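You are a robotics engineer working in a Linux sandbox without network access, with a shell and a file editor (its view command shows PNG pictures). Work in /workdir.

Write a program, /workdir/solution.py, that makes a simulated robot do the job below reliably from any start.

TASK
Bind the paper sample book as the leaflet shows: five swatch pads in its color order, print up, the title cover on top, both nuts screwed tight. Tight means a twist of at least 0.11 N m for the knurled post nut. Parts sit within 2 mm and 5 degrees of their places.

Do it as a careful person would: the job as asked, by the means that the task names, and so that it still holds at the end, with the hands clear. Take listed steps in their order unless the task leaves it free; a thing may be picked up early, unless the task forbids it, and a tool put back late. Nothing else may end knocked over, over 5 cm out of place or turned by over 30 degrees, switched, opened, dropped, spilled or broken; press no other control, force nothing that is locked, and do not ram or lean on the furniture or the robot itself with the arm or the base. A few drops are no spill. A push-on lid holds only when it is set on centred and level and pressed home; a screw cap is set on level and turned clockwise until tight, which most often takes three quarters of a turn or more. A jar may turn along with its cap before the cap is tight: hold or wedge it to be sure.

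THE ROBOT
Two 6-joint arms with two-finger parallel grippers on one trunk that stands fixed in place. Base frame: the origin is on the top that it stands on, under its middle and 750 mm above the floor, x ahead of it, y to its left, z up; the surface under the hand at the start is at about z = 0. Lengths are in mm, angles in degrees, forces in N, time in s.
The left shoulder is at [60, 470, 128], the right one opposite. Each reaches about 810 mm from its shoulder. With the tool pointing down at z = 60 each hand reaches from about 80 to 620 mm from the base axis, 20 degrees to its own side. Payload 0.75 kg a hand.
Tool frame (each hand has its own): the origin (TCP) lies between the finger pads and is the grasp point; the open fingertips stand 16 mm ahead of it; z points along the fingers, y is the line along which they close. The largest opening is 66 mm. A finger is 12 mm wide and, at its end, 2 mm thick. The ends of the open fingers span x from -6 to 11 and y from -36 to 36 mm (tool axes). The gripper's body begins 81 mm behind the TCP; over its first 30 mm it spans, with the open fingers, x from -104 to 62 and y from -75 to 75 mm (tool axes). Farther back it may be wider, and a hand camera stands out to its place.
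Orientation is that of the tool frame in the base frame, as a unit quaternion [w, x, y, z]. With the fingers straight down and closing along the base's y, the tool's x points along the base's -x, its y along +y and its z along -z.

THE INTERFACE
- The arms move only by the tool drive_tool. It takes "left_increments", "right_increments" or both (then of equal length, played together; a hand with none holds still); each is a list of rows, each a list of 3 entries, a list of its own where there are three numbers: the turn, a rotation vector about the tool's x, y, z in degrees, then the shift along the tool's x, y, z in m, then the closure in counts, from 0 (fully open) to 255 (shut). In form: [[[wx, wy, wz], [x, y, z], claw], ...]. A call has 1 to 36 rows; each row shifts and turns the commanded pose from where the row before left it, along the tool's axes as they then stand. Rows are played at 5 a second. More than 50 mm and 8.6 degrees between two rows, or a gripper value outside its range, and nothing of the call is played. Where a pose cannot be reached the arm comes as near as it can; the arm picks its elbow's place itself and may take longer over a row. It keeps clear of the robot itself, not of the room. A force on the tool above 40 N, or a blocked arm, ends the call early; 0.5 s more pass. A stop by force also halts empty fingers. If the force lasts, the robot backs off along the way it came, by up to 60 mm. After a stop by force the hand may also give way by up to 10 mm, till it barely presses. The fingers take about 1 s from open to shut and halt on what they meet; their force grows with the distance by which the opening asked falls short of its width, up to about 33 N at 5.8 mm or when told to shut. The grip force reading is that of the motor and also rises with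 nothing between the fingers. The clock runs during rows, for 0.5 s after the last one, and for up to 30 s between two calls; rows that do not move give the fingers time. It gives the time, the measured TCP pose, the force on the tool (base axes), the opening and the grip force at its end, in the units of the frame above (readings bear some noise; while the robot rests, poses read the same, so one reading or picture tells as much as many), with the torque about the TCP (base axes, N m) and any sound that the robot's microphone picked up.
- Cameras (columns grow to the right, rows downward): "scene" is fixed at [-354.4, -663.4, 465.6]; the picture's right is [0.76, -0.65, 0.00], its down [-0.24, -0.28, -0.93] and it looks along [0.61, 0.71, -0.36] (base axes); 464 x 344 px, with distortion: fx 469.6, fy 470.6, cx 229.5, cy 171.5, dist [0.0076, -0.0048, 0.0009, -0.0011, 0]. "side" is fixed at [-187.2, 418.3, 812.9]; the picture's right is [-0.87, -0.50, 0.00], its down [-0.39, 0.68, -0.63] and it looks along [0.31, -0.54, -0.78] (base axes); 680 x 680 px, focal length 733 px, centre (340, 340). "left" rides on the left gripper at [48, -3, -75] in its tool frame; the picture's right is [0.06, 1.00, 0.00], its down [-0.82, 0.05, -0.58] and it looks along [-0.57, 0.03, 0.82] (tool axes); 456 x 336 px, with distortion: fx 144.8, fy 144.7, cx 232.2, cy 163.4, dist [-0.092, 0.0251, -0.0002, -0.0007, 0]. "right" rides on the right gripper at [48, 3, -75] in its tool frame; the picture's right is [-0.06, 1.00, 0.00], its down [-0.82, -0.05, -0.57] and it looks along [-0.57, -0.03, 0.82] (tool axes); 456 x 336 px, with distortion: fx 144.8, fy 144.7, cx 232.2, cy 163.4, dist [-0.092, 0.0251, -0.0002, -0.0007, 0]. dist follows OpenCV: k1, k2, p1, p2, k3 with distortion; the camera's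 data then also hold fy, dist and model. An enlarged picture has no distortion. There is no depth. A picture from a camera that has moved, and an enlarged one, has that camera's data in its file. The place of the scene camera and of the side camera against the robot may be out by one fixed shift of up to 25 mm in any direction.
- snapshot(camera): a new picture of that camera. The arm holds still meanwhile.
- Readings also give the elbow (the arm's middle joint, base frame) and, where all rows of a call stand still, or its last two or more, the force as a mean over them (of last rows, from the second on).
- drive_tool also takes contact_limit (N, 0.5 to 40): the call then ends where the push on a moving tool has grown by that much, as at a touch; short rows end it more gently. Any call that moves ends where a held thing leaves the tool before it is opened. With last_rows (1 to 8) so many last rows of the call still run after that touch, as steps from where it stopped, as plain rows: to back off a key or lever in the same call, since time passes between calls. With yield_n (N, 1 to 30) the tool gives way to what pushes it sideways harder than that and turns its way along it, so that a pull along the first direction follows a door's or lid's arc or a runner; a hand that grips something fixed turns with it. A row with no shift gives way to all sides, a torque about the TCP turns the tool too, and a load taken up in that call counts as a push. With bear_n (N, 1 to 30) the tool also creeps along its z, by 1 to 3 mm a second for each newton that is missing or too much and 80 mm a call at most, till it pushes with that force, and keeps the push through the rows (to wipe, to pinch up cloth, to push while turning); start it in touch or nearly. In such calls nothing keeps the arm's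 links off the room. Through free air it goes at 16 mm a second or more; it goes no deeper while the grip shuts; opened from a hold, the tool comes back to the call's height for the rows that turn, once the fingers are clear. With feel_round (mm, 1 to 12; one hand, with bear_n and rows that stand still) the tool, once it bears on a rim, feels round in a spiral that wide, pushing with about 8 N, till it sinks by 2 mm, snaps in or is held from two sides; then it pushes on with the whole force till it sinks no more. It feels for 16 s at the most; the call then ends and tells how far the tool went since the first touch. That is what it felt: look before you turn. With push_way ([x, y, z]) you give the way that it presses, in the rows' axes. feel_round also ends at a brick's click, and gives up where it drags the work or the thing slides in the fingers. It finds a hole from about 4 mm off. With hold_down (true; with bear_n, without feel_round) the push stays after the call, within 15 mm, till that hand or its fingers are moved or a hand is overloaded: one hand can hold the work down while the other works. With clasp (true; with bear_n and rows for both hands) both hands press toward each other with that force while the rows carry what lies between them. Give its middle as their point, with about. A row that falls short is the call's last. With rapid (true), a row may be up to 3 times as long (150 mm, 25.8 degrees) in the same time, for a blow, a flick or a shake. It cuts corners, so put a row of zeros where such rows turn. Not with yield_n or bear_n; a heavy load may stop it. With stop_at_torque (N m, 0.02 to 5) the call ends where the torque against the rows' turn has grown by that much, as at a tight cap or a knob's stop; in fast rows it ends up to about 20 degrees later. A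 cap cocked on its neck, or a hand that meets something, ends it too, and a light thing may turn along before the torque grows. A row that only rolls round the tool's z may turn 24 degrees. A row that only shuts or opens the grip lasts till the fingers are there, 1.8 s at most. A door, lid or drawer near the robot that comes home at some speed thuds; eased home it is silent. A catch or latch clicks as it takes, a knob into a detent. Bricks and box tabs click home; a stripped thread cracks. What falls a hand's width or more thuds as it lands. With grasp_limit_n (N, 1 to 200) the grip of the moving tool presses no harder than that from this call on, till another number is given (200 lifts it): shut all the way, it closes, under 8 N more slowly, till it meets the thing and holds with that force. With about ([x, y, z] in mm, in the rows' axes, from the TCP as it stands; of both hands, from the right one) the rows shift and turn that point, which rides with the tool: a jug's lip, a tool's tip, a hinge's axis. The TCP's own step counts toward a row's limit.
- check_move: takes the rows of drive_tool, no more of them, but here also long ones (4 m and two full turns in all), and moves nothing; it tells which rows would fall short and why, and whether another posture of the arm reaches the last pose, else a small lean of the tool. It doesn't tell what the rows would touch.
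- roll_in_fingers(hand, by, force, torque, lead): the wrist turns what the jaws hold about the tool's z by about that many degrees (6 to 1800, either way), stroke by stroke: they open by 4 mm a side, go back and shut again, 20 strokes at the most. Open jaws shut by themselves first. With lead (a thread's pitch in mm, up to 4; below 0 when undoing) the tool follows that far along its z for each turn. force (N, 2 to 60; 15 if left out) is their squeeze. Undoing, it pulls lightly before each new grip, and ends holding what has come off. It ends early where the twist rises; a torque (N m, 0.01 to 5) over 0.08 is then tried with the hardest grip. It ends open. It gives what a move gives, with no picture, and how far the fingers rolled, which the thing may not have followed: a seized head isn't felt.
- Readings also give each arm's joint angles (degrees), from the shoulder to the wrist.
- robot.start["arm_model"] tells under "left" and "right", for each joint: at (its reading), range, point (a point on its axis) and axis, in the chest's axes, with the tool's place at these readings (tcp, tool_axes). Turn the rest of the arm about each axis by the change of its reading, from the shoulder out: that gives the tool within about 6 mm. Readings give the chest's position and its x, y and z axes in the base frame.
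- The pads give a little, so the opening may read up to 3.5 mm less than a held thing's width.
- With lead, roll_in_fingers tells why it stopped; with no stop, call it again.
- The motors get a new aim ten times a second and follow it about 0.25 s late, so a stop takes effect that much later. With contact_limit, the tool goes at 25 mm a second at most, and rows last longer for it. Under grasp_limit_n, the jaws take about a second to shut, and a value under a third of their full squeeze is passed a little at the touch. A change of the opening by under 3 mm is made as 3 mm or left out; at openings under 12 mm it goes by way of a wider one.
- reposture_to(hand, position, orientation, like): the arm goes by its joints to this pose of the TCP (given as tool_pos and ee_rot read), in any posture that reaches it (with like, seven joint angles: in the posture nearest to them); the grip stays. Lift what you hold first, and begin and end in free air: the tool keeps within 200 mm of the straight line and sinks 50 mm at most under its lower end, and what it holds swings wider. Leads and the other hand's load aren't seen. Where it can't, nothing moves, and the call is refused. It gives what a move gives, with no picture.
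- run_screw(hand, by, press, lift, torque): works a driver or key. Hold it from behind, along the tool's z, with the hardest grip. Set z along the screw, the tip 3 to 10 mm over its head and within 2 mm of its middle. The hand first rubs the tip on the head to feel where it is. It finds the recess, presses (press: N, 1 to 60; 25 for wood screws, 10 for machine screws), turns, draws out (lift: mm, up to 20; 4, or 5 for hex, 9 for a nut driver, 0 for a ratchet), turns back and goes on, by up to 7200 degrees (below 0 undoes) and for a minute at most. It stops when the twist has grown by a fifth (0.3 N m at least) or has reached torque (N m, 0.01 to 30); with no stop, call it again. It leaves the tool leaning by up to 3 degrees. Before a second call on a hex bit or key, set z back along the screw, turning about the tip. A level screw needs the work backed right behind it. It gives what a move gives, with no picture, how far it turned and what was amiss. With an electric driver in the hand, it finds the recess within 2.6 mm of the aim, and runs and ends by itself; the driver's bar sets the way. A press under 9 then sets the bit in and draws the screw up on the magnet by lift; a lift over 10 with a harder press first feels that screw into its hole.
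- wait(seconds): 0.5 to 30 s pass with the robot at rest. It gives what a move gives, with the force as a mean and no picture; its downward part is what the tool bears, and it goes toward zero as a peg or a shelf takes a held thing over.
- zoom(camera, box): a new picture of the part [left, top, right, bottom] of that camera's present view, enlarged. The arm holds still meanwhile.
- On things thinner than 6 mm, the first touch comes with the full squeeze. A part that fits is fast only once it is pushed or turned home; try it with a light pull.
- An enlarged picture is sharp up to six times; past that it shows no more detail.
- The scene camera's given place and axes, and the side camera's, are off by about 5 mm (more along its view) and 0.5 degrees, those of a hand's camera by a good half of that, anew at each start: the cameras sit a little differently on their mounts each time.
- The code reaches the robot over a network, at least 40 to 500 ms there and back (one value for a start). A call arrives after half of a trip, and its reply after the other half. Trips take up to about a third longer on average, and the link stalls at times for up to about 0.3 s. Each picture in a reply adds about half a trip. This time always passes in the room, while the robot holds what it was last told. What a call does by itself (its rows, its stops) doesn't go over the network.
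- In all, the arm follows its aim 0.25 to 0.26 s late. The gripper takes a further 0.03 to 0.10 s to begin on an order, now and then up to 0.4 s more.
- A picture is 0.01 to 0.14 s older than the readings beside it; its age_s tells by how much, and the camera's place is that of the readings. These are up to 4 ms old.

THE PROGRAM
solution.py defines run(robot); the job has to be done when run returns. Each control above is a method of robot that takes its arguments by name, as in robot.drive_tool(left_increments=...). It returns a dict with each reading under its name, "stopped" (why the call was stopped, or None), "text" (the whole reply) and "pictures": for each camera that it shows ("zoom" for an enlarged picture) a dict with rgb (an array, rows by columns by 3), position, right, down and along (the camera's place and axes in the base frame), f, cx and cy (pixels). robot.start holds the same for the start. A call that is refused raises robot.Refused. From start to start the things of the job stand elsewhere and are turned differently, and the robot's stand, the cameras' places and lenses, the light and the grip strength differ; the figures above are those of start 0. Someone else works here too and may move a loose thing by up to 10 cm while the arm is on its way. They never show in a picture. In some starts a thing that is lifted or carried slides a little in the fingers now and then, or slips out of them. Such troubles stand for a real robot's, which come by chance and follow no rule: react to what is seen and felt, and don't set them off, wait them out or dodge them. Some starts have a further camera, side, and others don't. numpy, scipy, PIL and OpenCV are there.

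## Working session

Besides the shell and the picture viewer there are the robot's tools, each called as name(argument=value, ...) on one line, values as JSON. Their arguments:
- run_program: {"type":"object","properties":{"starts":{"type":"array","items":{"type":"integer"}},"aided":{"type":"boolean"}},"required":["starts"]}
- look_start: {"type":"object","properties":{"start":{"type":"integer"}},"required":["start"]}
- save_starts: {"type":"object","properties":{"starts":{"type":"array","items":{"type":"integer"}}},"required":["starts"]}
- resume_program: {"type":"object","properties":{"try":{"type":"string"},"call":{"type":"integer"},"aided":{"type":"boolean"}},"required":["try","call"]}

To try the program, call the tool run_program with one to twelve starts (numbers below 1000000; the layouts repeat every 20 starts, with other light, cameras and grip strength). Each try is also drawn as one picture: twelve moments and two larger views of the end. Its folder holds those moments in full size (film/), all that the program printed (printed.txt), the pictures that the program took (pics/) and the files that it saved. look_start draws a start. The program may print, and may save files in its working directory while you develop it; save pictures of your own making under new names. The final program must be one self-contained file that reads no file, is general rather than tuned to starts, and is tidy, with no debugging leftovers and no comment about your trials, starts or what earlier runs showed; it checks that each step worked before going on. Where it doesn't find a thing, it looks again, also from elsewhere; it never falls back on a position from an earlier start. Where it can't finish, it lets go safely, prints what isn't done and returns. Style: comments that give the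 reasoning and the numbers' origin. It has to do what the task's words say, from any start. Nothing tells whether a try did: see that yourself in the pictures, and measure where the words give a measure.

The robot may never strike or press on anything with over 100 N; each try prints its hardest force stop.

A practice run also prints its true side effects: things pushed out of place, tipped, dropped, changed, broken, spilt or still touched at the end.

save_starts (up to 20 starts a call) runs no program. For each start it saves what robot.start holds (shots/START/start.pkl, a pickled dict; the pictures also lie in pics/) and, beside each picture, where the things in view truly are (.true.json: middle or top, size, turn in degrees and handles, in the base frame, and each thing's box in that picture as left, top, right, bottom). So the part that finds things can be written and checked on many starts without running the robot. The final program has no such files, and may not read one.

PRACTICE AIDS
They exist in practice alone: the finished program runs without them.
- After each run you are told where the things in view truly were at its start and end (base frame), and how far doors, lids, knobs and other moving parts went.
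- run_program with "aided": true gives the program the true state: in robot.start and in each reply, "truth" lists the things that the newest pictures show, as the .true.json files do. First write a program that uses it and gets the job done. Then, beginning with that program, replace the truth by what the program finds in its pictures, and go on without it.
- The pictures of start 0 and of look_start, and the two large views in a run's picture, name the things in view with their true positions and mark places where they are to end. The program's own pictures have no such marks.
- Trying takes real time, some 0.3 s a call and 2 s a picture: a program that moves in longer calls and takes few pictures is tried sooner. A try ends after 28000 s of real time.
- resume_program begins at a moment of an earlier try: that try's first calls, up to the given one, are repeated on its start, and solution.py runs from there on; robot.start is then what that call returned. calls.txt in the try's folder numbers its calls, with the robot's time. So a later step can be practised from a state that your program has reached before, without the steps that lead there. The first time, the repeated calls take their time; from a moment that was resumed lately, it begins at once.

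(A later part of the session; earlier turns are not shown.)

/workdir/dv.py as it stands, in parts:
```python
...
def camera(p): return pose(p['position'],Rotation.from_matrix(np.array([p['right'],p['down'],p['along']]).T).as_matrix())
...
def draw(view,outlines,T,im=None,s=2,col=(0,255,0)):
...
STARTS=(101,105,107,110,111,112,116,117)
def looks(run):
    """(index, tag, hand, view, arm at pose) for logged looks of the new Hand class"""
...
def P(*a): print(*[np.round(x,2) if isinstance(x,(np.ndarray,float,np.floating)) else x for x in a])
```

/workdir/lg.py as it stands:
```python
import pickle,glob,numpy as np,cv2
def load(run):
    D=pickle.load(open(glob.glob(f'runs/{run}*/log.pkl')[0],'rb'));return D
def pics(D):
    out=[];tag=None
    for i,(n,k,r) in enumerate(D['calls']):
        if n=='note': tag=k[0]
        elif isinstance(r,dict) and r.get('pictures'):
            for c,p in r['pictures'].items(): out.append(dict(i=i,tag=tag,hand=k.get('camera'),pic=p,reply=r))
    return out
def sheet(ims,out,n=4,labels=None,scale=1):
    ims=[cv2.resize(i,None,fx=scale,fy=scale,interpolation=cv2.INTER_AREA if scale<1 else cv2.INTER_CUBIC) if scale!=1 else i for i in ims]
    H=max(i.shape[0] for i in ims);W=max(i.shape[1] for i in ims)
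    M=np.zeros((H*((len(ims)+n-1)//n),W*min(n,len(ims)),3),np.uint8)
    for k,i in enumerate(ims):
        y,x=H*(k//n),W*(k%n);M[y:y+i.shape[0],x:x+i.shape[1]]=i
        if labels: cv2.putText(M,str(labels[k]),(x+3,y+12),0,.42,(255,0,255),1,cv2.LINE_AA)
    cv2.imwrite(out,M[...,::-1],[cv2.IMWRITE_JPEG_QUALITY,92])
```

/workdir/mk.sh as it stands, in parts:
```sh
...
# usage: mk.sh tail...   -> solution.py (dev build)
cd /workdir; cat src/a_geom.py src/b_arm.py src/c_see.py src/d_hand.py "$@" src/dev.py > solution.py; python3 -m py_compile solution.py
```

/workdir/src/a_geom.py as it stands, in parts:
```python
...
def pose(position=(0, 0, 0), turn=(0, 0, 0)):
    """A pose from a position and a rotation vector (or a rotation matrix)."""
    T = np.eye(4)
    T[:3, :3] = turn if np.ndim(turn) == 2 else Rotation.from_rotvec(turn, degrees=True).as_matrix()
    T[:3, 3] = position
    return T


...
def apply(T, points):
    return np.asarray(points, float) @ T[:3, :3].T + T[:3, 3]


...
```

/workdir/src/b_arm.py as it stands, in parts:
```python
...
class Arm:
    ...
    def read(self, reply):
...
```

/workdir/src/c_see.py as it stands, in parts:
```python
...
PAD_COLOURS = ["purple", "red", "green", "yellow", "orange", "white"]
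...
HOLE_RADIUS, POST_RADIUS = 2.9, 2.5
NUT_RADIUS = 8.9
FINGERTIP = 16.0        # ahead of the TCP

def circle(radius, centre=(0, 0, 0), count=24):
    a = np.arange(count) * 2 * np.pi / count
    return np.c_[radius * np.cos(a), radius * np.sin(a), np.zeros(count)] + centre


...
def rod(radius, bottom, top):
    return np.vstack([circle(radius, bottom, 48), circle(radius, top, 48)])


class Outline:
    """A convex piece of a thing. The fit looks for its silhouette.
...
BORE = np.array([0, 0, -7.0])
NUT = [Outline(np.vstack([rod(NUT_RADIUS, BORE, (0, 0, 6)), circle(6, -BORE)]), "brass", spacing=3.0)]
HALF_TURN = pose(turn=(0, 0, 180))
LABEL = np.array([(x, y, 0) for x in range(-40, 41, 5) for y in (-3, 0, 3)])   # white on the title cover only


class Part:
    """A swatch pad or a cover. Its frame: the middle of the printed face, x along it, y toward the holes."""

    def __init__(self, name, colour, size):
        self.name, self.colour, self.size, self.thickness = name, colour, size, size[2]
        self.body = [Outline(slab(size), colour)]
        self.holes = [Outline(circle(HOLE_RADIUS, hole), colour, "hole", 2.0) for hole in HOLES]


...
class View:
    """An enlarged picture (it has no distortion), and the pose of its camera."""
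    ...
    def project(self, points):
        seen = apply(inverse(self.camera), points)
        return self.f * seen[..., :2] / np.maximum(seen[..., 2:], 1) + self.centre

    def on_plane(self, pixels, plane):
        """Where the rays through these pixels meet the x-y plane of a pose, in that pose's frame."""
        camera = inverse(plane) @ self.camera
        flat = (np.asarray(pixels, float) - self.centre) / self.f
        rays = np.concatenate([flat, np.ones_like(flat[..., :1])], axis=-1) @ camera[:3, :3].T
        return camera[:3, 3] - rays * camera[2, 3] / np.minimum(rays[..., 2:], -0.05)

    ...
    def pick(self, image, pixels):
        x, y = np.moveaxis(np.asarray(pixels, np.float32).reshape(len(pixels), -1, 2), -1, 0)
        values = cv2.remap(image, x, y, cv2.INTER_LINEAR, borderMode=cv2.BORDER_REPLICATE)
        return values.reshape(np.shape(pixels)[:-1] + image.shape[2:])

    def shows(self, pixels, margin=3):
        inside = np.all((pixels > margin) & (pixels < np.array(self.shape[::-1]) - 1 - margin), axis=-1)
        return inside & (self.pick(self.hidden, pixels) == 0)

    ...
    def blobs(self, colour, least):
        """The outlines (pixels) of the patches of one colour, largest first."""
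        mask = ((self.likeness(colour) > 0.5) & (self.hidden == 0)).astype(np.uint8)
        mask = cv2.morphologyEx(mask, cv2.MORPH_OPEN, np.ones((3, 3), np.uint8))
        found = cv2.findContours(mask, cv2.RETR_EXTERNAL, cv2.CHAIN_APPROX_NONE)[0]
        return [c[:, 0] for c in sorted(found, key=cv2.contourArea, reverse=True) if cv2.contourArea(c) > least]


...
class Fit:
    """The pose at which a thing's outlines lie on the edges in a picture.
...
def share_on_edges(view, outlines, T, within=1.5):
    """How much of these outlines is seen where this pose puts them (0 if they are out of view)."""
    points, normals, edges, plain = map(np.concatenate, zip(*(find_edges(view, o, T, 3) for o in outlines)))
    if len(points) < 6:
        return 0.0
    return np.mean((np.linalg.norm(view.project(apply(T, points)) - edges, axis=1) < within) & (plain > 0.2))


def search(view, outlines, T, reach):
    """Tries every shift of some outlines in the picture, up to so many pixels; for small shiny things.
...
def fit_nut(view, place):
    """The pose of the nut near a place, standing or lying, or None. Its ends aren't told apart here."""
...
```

View /workdir/v/t1.jpg

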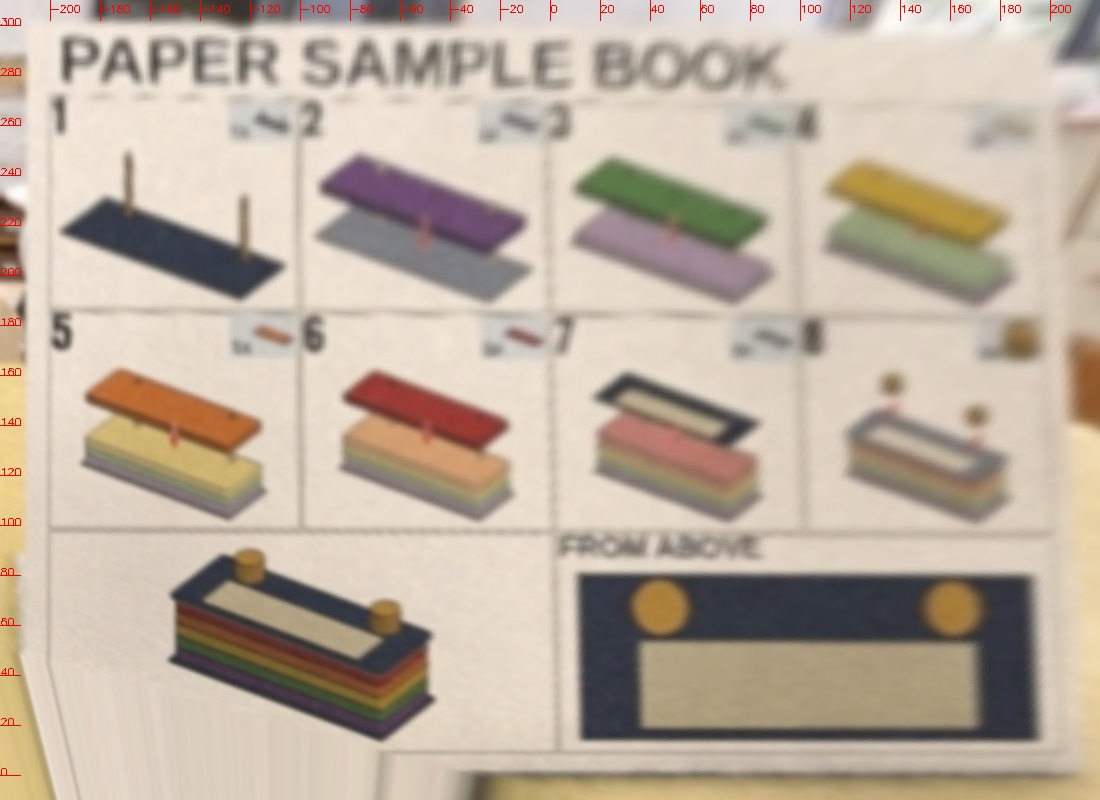

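```bash
cd /workdir && python3 - <<'E'
s=open('src/c_see.py').read()
s=s.replace('''NUT = [Outline(np.vstack([rod(NUT_RADIUS, BORE, (0, 0, 6)), circle(6, -BORE)]), "brass", spacing=3.0)]
''','''NUT_BODY = np.vstack([rod(NUT_RADIUS, BORE, (0, 0, 6)), circle(6, -BORE)])
NUT = [Outline(NUT_BODY, "brass", spacing=3.0)]
# Over the book a nut's side mirrors the dark cover, and only its top looks like brass.
NUT_OVER_BOOK = [Outline(NUT_BODY, kind="edge", spacing=3.0), Outline(circle(NUT_RADIUS, (0, 0, 6), 48), "brass", spacing=3.0)]
''')
s=s.replace('''LABEL = np.array(''','''OTHER_END = pose(turn=(180, 0, 0))
LABEL = np.array(''')
s=s.replace('''

class Part:''','''
# The leaflet's frame: the middle of its dark picture "from above", x to the right, y up the sheet. Its marks
# are that picture and the back cover of step 1; steps 2 to 6 each show the next pad in full colour.
LEAFLET_LEAN, LEAFLET_HEIGHT = 63.0, 42.0
LEAFLET_MARKS = [Outline([(-91, -33, 0), (91, -33, 0), (91, 33, 0), (-91, 33, 0)], "black"),
                 Outline([(-298, 170, 0), (-280, 183, 0), (-209, 156, 0), (-227, 143, 0)], "black", spacing=2.0)]
LEAFLET_PADS = np.array([(-153, 183, 0), (-54, 182, 0), (44, 181, 0), (-253, 99, 0), (-153, 99, 0)])


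class Part:''')
s+='''

def track_nut(view, guess):
    """The pose of an upright nut within some 4 mm of a guess, in the fingers or on a post; or None."""
    shift, _ = search(view, NUT_OVER_BOOK[:1], guess, 45)
    start = guess @ pose(view.on_plane(view.project(guess[:3, 3]) + shift, guess))
    fit = Fit(view, NUT_OVER_BOOK, start, [3, 3, 5, 3, 3, 0.01], (12, 7, 4, 2.5, 2.5))
    P('    track', fit.share)  #DEV
    return fit.T if fit.share > 0.65 else None


def shows_bore(view, nut):
    """Whether the end that this pose takes for the open one has a dark, sharply bounded middle."""
    bore = [Outline(circle(BORE_RADIUS, BORE), "brass", "hole", 2.0)]
    fit = Fit(view, bore, nut, [1.5, 1.5, 0.01, 0.01, 0.01, 0.01], (10, 6, 3, 2.5))
    inner, outer = (np.median(view.pick(view.rgb, view.project(apply(fit.T, circle(radius, BORE)))).sum(axis=1)) + 24
                    for radius in (BORE_RADIUS - 0.7, BORE_RADIUS + 0.7))
    P('    bore', fit.share, inner / outer)  #DEV
    return fit.share > 0.6 and inner < 0.7 * outer


def read_leaflet(view):
    """The colours of the five pads from the bottom of the book up, or None if they aren't all plain to see."""
    along_pad = np.array([(x, y - 0.38 * x, 0) for x in range(-20, 21, 4) for y in (-2, 2)])
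    for blob in view.blobs("black", 300)[:5]:
        x, y, _ = view.on_plane(cv2.minAreaRect(blob)[0], pose((0, 0, LEAFLET_HEIGHT)))
        for yaw in (-90, -110, -70):
            T = pose((x, y, LEAFLET_HEIGHT), (0, 0, yaw)) @ pose(turn=(LEAFLET_LEAN, 0, 0))
            for marks in LEAFLET_MARKS[:1], LEAFLET_MARKS:
                T = Fit(view, marks, T, [40, 40, 40, 3, 10, 5]).T
            pixels = view.project(apply(T, LEAFLET_PADS[:, None] + along_pad))
            P('   leaflet', yaw, T[:3, 3], [round(share_on_edges(view, [mark], T), 2) for mark in LEAFLET_MARKS])  #DEV
            if min(share_on_edges(view, [mark], T) for mark in LEAFLET_MARKS) > 0.6 and view.shows(pixels).all():
                distances = np.array([np.median(view.pick(view.distance[name], pixels), axis=1) for name in PAD_COLOURS])
                order = [PAD_COLOURS[k] for k in distances.argmin(axis=0)]
                best, second = np.sort(distances, axis=0)[:2]
                P('   ', order, best, second)  #DEV
                if len(set(order)) == len(order) and np.all(best < 0.6 * second):
                    return order
    return None
'''
s=s.replace("NUT_RADIUS = 8.9\n","NUT_RADIUS, BORE_RADIUS = 8.9, 2.8\n")
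open('src/c_see.py','w').write(s)
E
cat > t16.py <<'E'
from dv import *
for s in STARTS:
    D=load(f'008_start{s}')
    for p in pics(D):
        if p['tag']=='leaf': print(s,p['hand']);print('  ->',read_leaflet(View(p['pic'],camera(p['pic']))))
E
python3 t16.py | cut -c1-170
python3 - <<'E'
from dv import *
L=looks('017_start6');ims=[]
for i,o in L.items():
    if o['tag'] in('lying','nut'):
        v=o['v'];place=v.on_plane(np.array(v.shape[::-1])/2,pose((0,0,9)));place[2]=9
        N=fit_nut(v,place);print(i,o['tag'])
        if N is None: continue
        if N[:3,2]@(v.camera[:3,3]-N[:3,3])>0: N=N@OTHER_END
        print(shows_bore(v,N));ims.append(draw(v,NUT+[Outline(circle(2.8,BORE))],N,s=1))
sheet(ims,'v/t1.jpg',4)
E
```

```text
101 left
   leaflet -90 [ 2842.99 -3633.19    49.14] [np.float64(0.0), np.float64(0.6)]
   leaflet -110 [ 2849.84 -3627.9     50.34] [np.float64(0.0), np.float64(0.5)]
   leaflet -70 [ 2839.49 -3636.99    81.98] [np.float64(0.3), np.float64(0.5)]
   leaflet -90 [4673.95 1237.35   42.  ] [np.float64(0.0), np.float64(0.0)]
   leaflet -110 [4673.95 1237.35   42.  ] [np.float64(0.0), np.float64(0.0)]
   leaflet -70 [4673.9  1237.33   40.77] [np.float64(0.0), np.float64(0.0)]
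   leaflet -90 [550.95 -70.79  34.58] [np.float64(0.99), np.float64(0.97)]
    ['purple', 'green', 'yellow', 'orange', 'red'] [0.03 0.03 0.05 0.03 0.04] [0.49 0.48 0.31 0.4  0.62]
  -> ['purple', 'green', 'yellow', 'orange', 'red']
101 right
   leaflet -90 [2861.56 3649.94   42.  ] [np.float64(0.0), np.float64(0.0)]
   leaflet -110 [2860.43 3650.75   42.03] [np.float64(0.0), np.float64(0.0)]
   leaflet -70 [2858.93 3651.77   48.3 ] [np.float64(0.0), np.float64(0.4)]
   leaflet -90 [ 4698.26 -1141.64    36.21] [np.float64(0.0), np.float64(0.0)]
   leaflet -110 [ 4698.16 -1142.63    39.29] [np.float64(0.0), np.float64(0.0)]
   leaflet -70 [ 4698.32 -1141.24    35.97] [np.float64(0.0), np.float64(0.0)]
   leaflet -90 [531.42 -90.97  21.07] [np.float64(1.0), np.float64(0.86)]
    ['purple', 'green', 'yellow', 'orange', 'red'] [0.06 0.07 0.05 0.01 0.03] [0.47 0.52 0.39 0.36 0.57]
  -> ['purple', 'green', 'yellow', 'orange', 'red']
105 left
   leaflet -90 [4596.41 1202.09   42.  ] [np.float64(0.0), np.float64(0.0)]
   leaflet -110 [4596.41 1202.09   42.  ] [np.float64(0.0), np.float64(0.0)]
   leaflet -70 [4596.41 1202.09   42.  ] [np.float64(0.0), np.float64(0.0)]
   leaflet -90 [ 2871.18 -3610.1     62.39] [np.float64(0.5), np.float64(0.0)]
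   leaflet -110 [ 2858.69 -3619.12    64.47] [np.float64(0.5), np.float64(0.0)]
   leaflet -70 [ 2865.84 -3614.17    61.18] [np.float64(0.3), np.float64(0.0)]
   leaflet -90 [430.72 -83.32  20.58] [np.float64(1.0), np.float64(0.98)]
    ['purple', 'green', 'yellow', 'orange', 'red'] [0.09 0.09 0.22 0.01 0.01] [0.44 0.44 0.32 0.36 0.58]
   leaflet -110 [431.09 -83.52  20.39] [np.float64(1.0), np.float64(0.98)]
    ['purple', 'green', 'green', 'orange', 'red'] [0.11 0.12 0.33 0.01 0.01] [0.42 0.4  0.33 0.36 0.58]
   leaflet -70 [437.14 -65.07  43.57] [np.float64(0.26), np.float64(0.17)]
   leaflet -90 [1173.6   153.47   50.77] [np.float64(0.23), np.float64(0.0)]
   leaflet -110 [1229.5   136.95   39.54] [np.float64(0.75), np.float64(0.0)]
   leaflet -70 [1178.83  159.37   53.84] [np.float64(0.18), np.float64(0.0)]
   leaflet -90 [455.91 112.97  42.  ] [np.float64(0.0), 0.0]
   leaflet -110 [444.92 119.91  26.35] [np.float64(0.03), np.float64(0.46)]
   leaflet -70 [451.17 111.19  35.13] [np.float64(0.02), 0.0]
  -> None
105 right
   leaflet -90 [ 4713.75 -1168.45    40.93] [np.float64(0.0), np.float64(0.0)]
   leaflet -110 [ 4713.67 -1169.03    42.  ] [np.float64(0.0), np.float64(0.0)]
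   leaflet -70 [ 4713.81 -1168.09    40.93] [np.float64(0.0), np.float64(0.0)]
   leaflet -90 [2923.77 3638.68   42.  ] [np.float64(0.0), np.float64(0.0)]
   leaflet -110 [2923.77 3638.68   42.  ] [np.float64(0.0), np.float64(0.0)]
   leaflet -70 [2923.77 3638.68   42.  ] [np.float64(0.0), np.float64(0.0)]
   leaflet -90 [492.68 -40.91   6.44] [np.float64(0.22), np.float64(0.6)]
   leaflet -110 [426.36 -57.45 108.64] [np.float64(0.04), np.float64(0.24)]
   leaflet -70 [446.02 -72.66  20.06] [np.float64(1.0), np.float64(0.36)]
   leaflet -90 [406.39 147.46  52.99] [np.float64(0.1), np.float64(0.0)]
   leaflet -110 [469.06 177.95  13.49] [np.float64(0.54), np.float64(0.0)]
   leaflet -70 [417.   131.24  45.01] [np.float64(0.06), 0.0]
   leaflet -90 [4189.99  561.32   42.  ] [np.float64(0.0), np.float64(0.0)]
   leaflet -110 [4189.99  561.32   42.  ] [np.float64(0.0), np.float64(0.0)]
   leaflet -70 [4190.04  561.2    42.57] [np.float64(0.0), np.float64(0.0)]
  -> None
107 left
   leaflet -90 [4714.88 1194.25   42.  ] [np.float64(0.0), np.float64(0.0)]
   leaflet -110 [4714.88 1194.25   42.  ] [np.float64(0.0), np.float64(0.0)]
   leaflet -70 [4714.88 1194.25   42.  ] [np.float64(0.0), np.float64(0.0)]
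   leaflet -90 [ 2849.21 -3551.67    43.22] [np.float64(0.0), np.float64(0.0)]
   leaflet -110 [ 2849.34 -3551.57    43.06] [np.float64(0.0), np.float64(0.0)]
   leaflet -70 [ 2849.1  -3551.73    42.94] [np.float64(0.0), np.float64(0.0)]
   leaflet -90 [ 517.54 -217.13   51.45] [np.float64(1.0), np.float64(0.98)]
    ['purple', 'green', 'yellow', 'orange', 'red'] [0.06 0.03 0.04 0.01 0.01] [0.46 0.48 0.32 0.37 0.61]
  -> ['purple', 'green', 'yellow', 'orange', 'red']
107 right
   leaflet -90 [2917.64 3628.41   42.  ] [np.float64(0.0), np.float64(0.0)]
   leaflet -110 [2917.64 3628.41   42.  ] [np.float64(0.0), np.float64(0.0)]
   leaflet -70 [2917.64 3628.41   42.  ] [np.float64(0.0), np.float64(0.0)]
   leaflet -90 [ 4639.09 -1145.44    42.  ] [np.float64(0.0), np.float64(0.0)]
   leaflet -110 [ 4639.09 -1145.44    42.  ] [np.float64(0.0), np.float64(0.0)]
   leaflet -70 [ 4639.09 -1145.44    42.  ] [np.float64(0.0), np.float64(0.0)]
   leaflet -90 [ 537.47 -220.19   58.19] [np.float64(1.0), np.float64(0.96)]
    ['purple', 'green', 'yellow', 'orange', 'red'] [0.03 0.04 0.03 0.03 0.03] [0.49 0.49 0.33 0.39 0.62]
  -> ['purple', 'green', 'yellow', 'orange', 'red']
110 left
   leaflet -90 [ 2895.39 -3588.39    42.  ] [np.float64(0.0), np.float64(0.0)]
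   leaflet -110 [ 2895.39 -3588.39    42.  ] [np.float64(0.0), np.float64(0.1)]
   leaflet -70 [ 2895.39 -3588.39    42.  ] [np.float64(0.0), np.float64(0.0)]
   leaflet -90 [4717.02 1383.42   42.  ] [np.float64(0.0), np.float64(0.0)]
   leaflet -110 [4717.02 1383.42   42.  ] [np.float64(0.0), np.float64(0.3)]
   leaflet -70 [4717.02 1383.42   42.  ] [np.float64(0.0), np.float64(0.0)]
   leaflet -90 [448.06 -45.96  38.11] [np.float64(0.2), np.float64(0.23)]
   leaflet -110 [446.47 -90.51  51.67] [np.float64(0.11), np.float64(0.19)]
   leaflet -70 [441.15 -76.86  53.71] [np.float64(0.27), np.float64(0.11)]
   leaflet -90 [ 516.46 -355.1    43.8 ] [np.float64(0.74), np.float64(0.15)]
   leaflet -110 [ 557.84 -421.96   40.21] [np.float64(0.14), np.float64(0.26)]
   leaflet -70 [ 542.77 -427.63   33.79] [np.float64(0.57), np.float64(0.0)]
   leaflet -90 [ 444.63 -266.61   80.64] [np.float64(1.0), np.float64(0.95)]
    ['purple', 'green', 'yellow', 'orange', 'red'] [0.08 0.08 0.21 0.04 0.05] [0.45 0.38 0.3  0.4  0.55]
   leaflet -110 [ 497.57 -273.9    43.61] [np.float64(0.08), np.float64(0.35)]
   leaflet -70 [ 445.24 -266.63   80.27] [np.float64(1.0), np.float64(0.95)]
    ['purple', 'green', 'yellow', 'orange', 'red'] [0.07 0.05 0.11 0.04 0.05] [0.46 0.41 0.29 0.4  0.55]
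  -> ['purple', 'green', 'yellow', 'orange', 'red']
110 right
   leaflet -90 [2943.48 3545.59   42.  ] [np.float64(0.0), np.float64(0.0)]
   leaflet -110 [2943.48 3545.59   42.  ] [np.float64(0.0), np.float64(0.0)]
   leaflet -70 [2943.48 3545.59   42.  ] [np.float64(0.0), np.float64(0.0)]
   leaflet -90 [ 4624.78 -1058.36    45.28] [np.float64(0.0), np.float64(0.3)]
   leaflet -110 [ 4624.88 -1057.47    44.27] [np.float64(0.0), np.float64(0.2)]
   leaflet -70 [ 4624.76 -1058.35    44.49] [np.float64(0.0), np.float64(0.2)]
   leaflet -90 [ 514.43 -257.96   16.76] [np.float64(0.21), np.float64(0.93)]
   leaflet -110 [ 499.1  -220.67   42.  ] [np.float64(0.0), np.float64(0.0)]
   leaflet -70 [ 499.1  -220.67   42.  ] [np.float64(0.0), np.float64(0.01)]
   leaflet -90 [2892.79 4783.34   23.94] [np.float64(0.4), np.float64(0.6)]
   leaflet -110 [2881.37 4791.36   78.52] [np.float64(0.5), np.float64(0.5)]
   leaflet -70 [2890.82 4785.19   22.44] [np.float64(0.5), np.float64(0.5)]
   leaflet -90 [1097.74  259.38   48.22] [np.float64(0.27), np.float64(0.0)]
   leaflet -110 [1094.71  266.92   47.75] [np.float64(0.33), np.float64(0.0)]
   leaflet -70 [1110.18  275.55   40.69] [np.float64(0.23), np.float64(0.0)]
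  -> None
111 left
   leaflet -90 [ 2881.15 -3421.15    39.41] [np.float64(0.0), np.float64(0.0)]
   leaflet -110 [ 2880.11 -3422.06    42.48] [np.float64(0.0), np.float64(0.0)]
   leaflet -70 [ 2880.23 -3421.95    42.  ] [np.float64(0.0), np.float64(0.0)]
   leaflet -90 [4549.58 1112.04   39.92] [np.float64(0.0), np.float64(0.4)]
   leaflet -110 [4548.16 1117.39   36.52] [np.float64(0.0), np.float64(0.1)]
   leaflet -70 [4549.35 1112.93   41.11] [np.float64(0.0), np.float64(0.1)]
   leaflet -90 [ 427.24 -219.95   61.18] [np.float64(0.94), np.float64(0.97)]
    ['purple', 'green', 'yellow', 'orange', 'red'] [0.03 0.03 0.04 0.07 0.04] [0.49 0.4  0.34 0.43 0.7 ]
  -> ['purple', 'green', 'yellow', 'orange', 'red']
111 right
   leaflet -90 [2939.19 3633.6    42.  ] [np.float64(0.0), np.float64(0.0)]
   leaflet -110 [2939.19 3633.6    42.  ] [np.float64(0.0), np.float64(0.0)]
   leaflet -70 [2939.19 3633.6    42.  ] [np.float64(0.0), np.float64(0.0)]
   leaflet -90 [4627.39 -989.     42.  ] [np.float64(0.0), np.float64(0.0)]
   leaflet -110 [4627.39 -989.     42.  ] [np.float64(0.0), np.float64(0.0)]
   leaflet -70 [4627.39 -989.     42.  ] [np.float64(0.0), np.float64(0.0)]
   leaflet -90 [ 532.22 -181.98   27.59] [np.float64(0.89), np.float64(0.59)]
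   leaflet -110 [ 548.07 -168.87   41.49] [np.float64(0.16), np.float64(0.34)]
   leaflet -70 [ 530.99 -182.17   28.23] [np.float64(0.9), np.float64(0.59)]
  -> None
112 left
   leaflet -90 [ 2811.19 -3593.64    47.4 ] [np.float64(0.0), np.float64(0.2)]
   leaflet -110 [ 2812.96 -3592.66    52.72] [np.float64(0.0), np.float64(0.0)]
   leaflet -70 [ 2804.13 -3598.63    51.77] [np.float64(0.0), np.float64(0.5)]
   leaflet -90 [4747.35 1372.22   35.59] [np.float64(0.0), np.float64(0.0)]
   leaflet -110 [4747.7  1371.32   37.53] [np.float64(0.0), np.float64(0.0)]
   leaflet -70 [4747.32 1372.43   36.28] [np.float64(0.0), np.float64(0.0)]
   leaflet -90 [508.53 -65.55  36.15] [np.float64(1.0), np.float64(0.53)]
   leaflet -110 [508.54 -65.56  36.14] [np.float64(1.0), np.float64(0.54)]
   leaflet -70 [508.52 -65.54  36.16] [np.float64(1.0), np.float64(0.53)]
   leaflet -90 [479.15 139.05  40.6 ] [np.float64(0.04), 0.0]
   leaflet -110 [502.37  97.13  32.93] [np.float64(0.34), np.float64(0.22)]
   leaflet -70 [510.   152.73  16.58] [np.float64(0.13), 0.0]
   leaflet -90 [508.53 -65.55  36.15] [np.float64(1.0), np.float64(0.53)]
   leaflet -110 [508.54 -65.56  36.14] [np.float64(1.0), np.float64(0.53)]
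   leaflet -70 [508.5  -65.53  36.17] [np.float64(1.0), np.float64(0.53)]
  -> None
112 right
   leaflet -90 [ 4684.71 -1090.22    42.  ] [np.float64(0.0), np.float64(0.0)]
   leaflet -110 [ 4684.71 -1090.22    42.  ] [np.float64(0.0), np.float64(0.0)]
   leaflet -70 [ 4684.71 -1090.22    42.  ] [np.float64(0.0), np.float64(0.0)]
   leaflet -90 [2857.77 3652.21   42.  ] [np.float64(0.0), np.float64(0.0)]
   leaflet -110 [2857.77 3652.21   42.  ] [np.float64(0.0), np.float64(0.0)]
   leaflet -70 [2857.77 3652.21   42.  ] [np.float64(0.0), np.float64(0.0)]
   leaflet -90 [512.37 -72.35  40.48] [np.float64(1.0), np.float64(0.98)]
    ['purple', 'green', 'yellow', 'orange', 'red'] [0.05 0.06 0.03 0.01 0.02] [0.48 0.5  0.38 0.38 0.6 ]
  -> ['purple', 'green', 'yellow', 'orange', 'red']
116 left
   leaflet -90 [ 2861.95 -3602.06    55.76] [np.float64(0.0), np.float64(0.2)]
   leaflet -110 [ 2865.74 -3599.13    70.54] [np.float64(0.0), np.float64(0.5)]
   leaflet -70 [ 2861.91 -3601.88    47.53] [np.float64(0.0), np.float64(0.0)]
   leaflet -90 [4690.23 1253.63   42.  ] [np.float64(0.0), np.float64(0.0)]
   leaflet -110 [4690.23 1253.63   42.  ] [np.float64(0.0), np.float64(0.0)]
   leaflet -70 [4690.23 1253.63   42.  ] [np.float64(0.0), np.float64(0.0)]
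   leaflet -90 [485.07   0.16  41.45] [np.float64(1.0), np.float64(0.6)]
    ['purple', 'green', 'yellow', 'orange', 'red'] [0.04 0.06 0.03 0.   0.03] [0.48 0.51 0.35 0.36 0.58]
  -> ['purple', 'green', 'yellow', 'orange', 'red']
116 right
   leaflet -90 [2931.59 3601.8    42.  ] [np.float64(0.0), np.float64(0.0)]
   leaflet -110 [2931.59 3601.8    42.  ] [np.float64(0.0), np.float64(0.0)]
   leaflet -70 [2931.59 3601.8    42.  ] [np.float64(0.0), np.float64(0.0)]
   leaflet -90 [ 4774.53 -1411.62    42.  ] [np.float64(0.0), np.float64(0.0)]
   leaflet -110 [ 4774.53 -1411.62    42.  ] [np.float64(0.0), np.float64(0.0)]
   leaflet -70 [ 4774.53 -1411.62    42.  ] [np.float64(0.0), np.float64(0.0)]
   leaflet -90 [482.47   6.04  15.54] [np.float64(0.86), np.float64(0.0)]
   leaflet -110 [463.24  -5.02  45.33] [np.float64(0.22), np.float64(0.0)]
   leaflet -70 [441.22  -0.49  40.09] [np.float64(1.0), np.float64(0.95)]
    ['purple', 'green', 'yellow', 'orange', 'red'] [0.04 0.07 0.05 0.01 0.02] [0.48 0.51 0.34 0.37 0.6 ]
  -> ['purple', 'green', 'yellow', 'orange', 'red']
117 left
   leaflet -90 [ 2859.06 -3592.35    45.  ] [np.float64(0.0), np.float64(0.0)]
   leaflet -110 [ 2858.93 -3592.38    43.94] [np.float64(0.0), np.float64(0.0)]
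   leaflet -70 [ 2855.8  -3594.72    45.68] [np.float64(0.0), np.float64(0.0)]
   leaflet -90 [4631.94 1152.22   -1.91] [np.float64(0.9), np.float64(0.0)]
   leaflet -110 [4633.92 1140.07   -1.56] [np.float64(0.8), np.float64(0.0)]
   leaflet -70 [4631.47 1154.08   -1.97] [np.float64(0.9), np.float64(0.0)]
   leaflet -90 [ 458.22 -202.69   34.21] [np.float64(1.0), np.float64(0.97)]
    ['purple', 'green', 'yellow', 'orange', 'red'] [0.02 0.02 0.05 0.04 0.07] [0.5  0.47 0.32 0.4  0.56]
  -> ['purple', 'green', 'yellow', 'orange', 'red']
117 right
   leaflet -90 [2944.11 3644.77   42.  ] [np.float64(0.0), np.float64(0.0)]
   leaflet -110 [2944.11 3644.77   42.  ] [np.float64(0.0), np.float64(0.0)]
   leaflet -70 [2944.11 3644.77   42.  ] [np.float64(0.0), np.float64(0.0)]
   leaflet -90 [ 4606.7  -1133.26    42.  ] [np.float64(0.0), np.float64(0.0)]
   leaflet -110 [ 4606.7  -1133.26    42.  ] [np.float64(0.0), np.float64(0.0)]
   leaflet -70 [ 4606.7  -1133.26    42.  ] [np.float64(0.0), np.float64(0.0)]
   leaflet -90 [ 549.12 -178.65   38.71] [np.float64(0.61), np.float64(0.45)]
   leaflet -110 [ 546.31 -219.66   41.95] [np.float64(0.58), np.float64(0.0)]
   leaflet -70 [ 544.59 -179.35   40.8 ] [np.float64(0.67), np.float64(0.58)]
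   leaflet -90 [480.04  17.94  39.52] [np.float64(0.03), np.float64(0.0)]
   leaflet -110 [505.75  34.76  47.46] [np.float64(0.29), np.float64(0.25)]
   leaflet -70 [477.    16.28  32.67] [np.float64(0.04), np.float64(0.0)]
   leaflet -90 [2259.93 1239.54   52.58] [np.float64(0.09), np.float64(0.0)]
   leaflet -110 [2255.01 1242.35   17.96] [np.float64(0.2), np.float64(0.0)]
   leaflet -70 [2251.85 1251.94   65.55] [np.float64(0.08), np.float64(0.0)]
  -> None
   nutfits [0.33, 0.89, 0.1, 0.41, 0.41, 0.06, 0.88, 0.28, 0.89, 0.1, 0.44, 0.37, 0.13, 0.88]
412 nut
    bore 0.0 1.0
False
   nutfits [0.61, 0.97, 0.18, 0.4, 0.34, 0.2, 0.98, 0.57, 0.97, 0.14, 0.42, 0.39, 0.15, 0.98]
416 lying
    bore 0.0 0.99
False
   nutfits [0.44, 0.94, 0.2, 0.42, 0.4, 0.13, 0.93, 0.52, 0.94, 0.16, 0.46, 0.46, 0.13, 0.93]
422 lying
    bore 1.0 0.21
True
   nutfits [0.27, 0.98, 0.08, 0.5, 0.45, 0.08, 0.98, 0.33, 0.98, 0.11, 0.48, 0.49, 0.27, 0.99]
428 lying
    bore 1.0 0.25
True
   nutfits [0.75, 0.33, 0.35, 0.33, 0.23, 0.22, 0.36, 0.75, 0.31, 0.33, 0.28, 0.25, 0.3, 0.3]
442 nut
    bore 0.13 0.96
False
```

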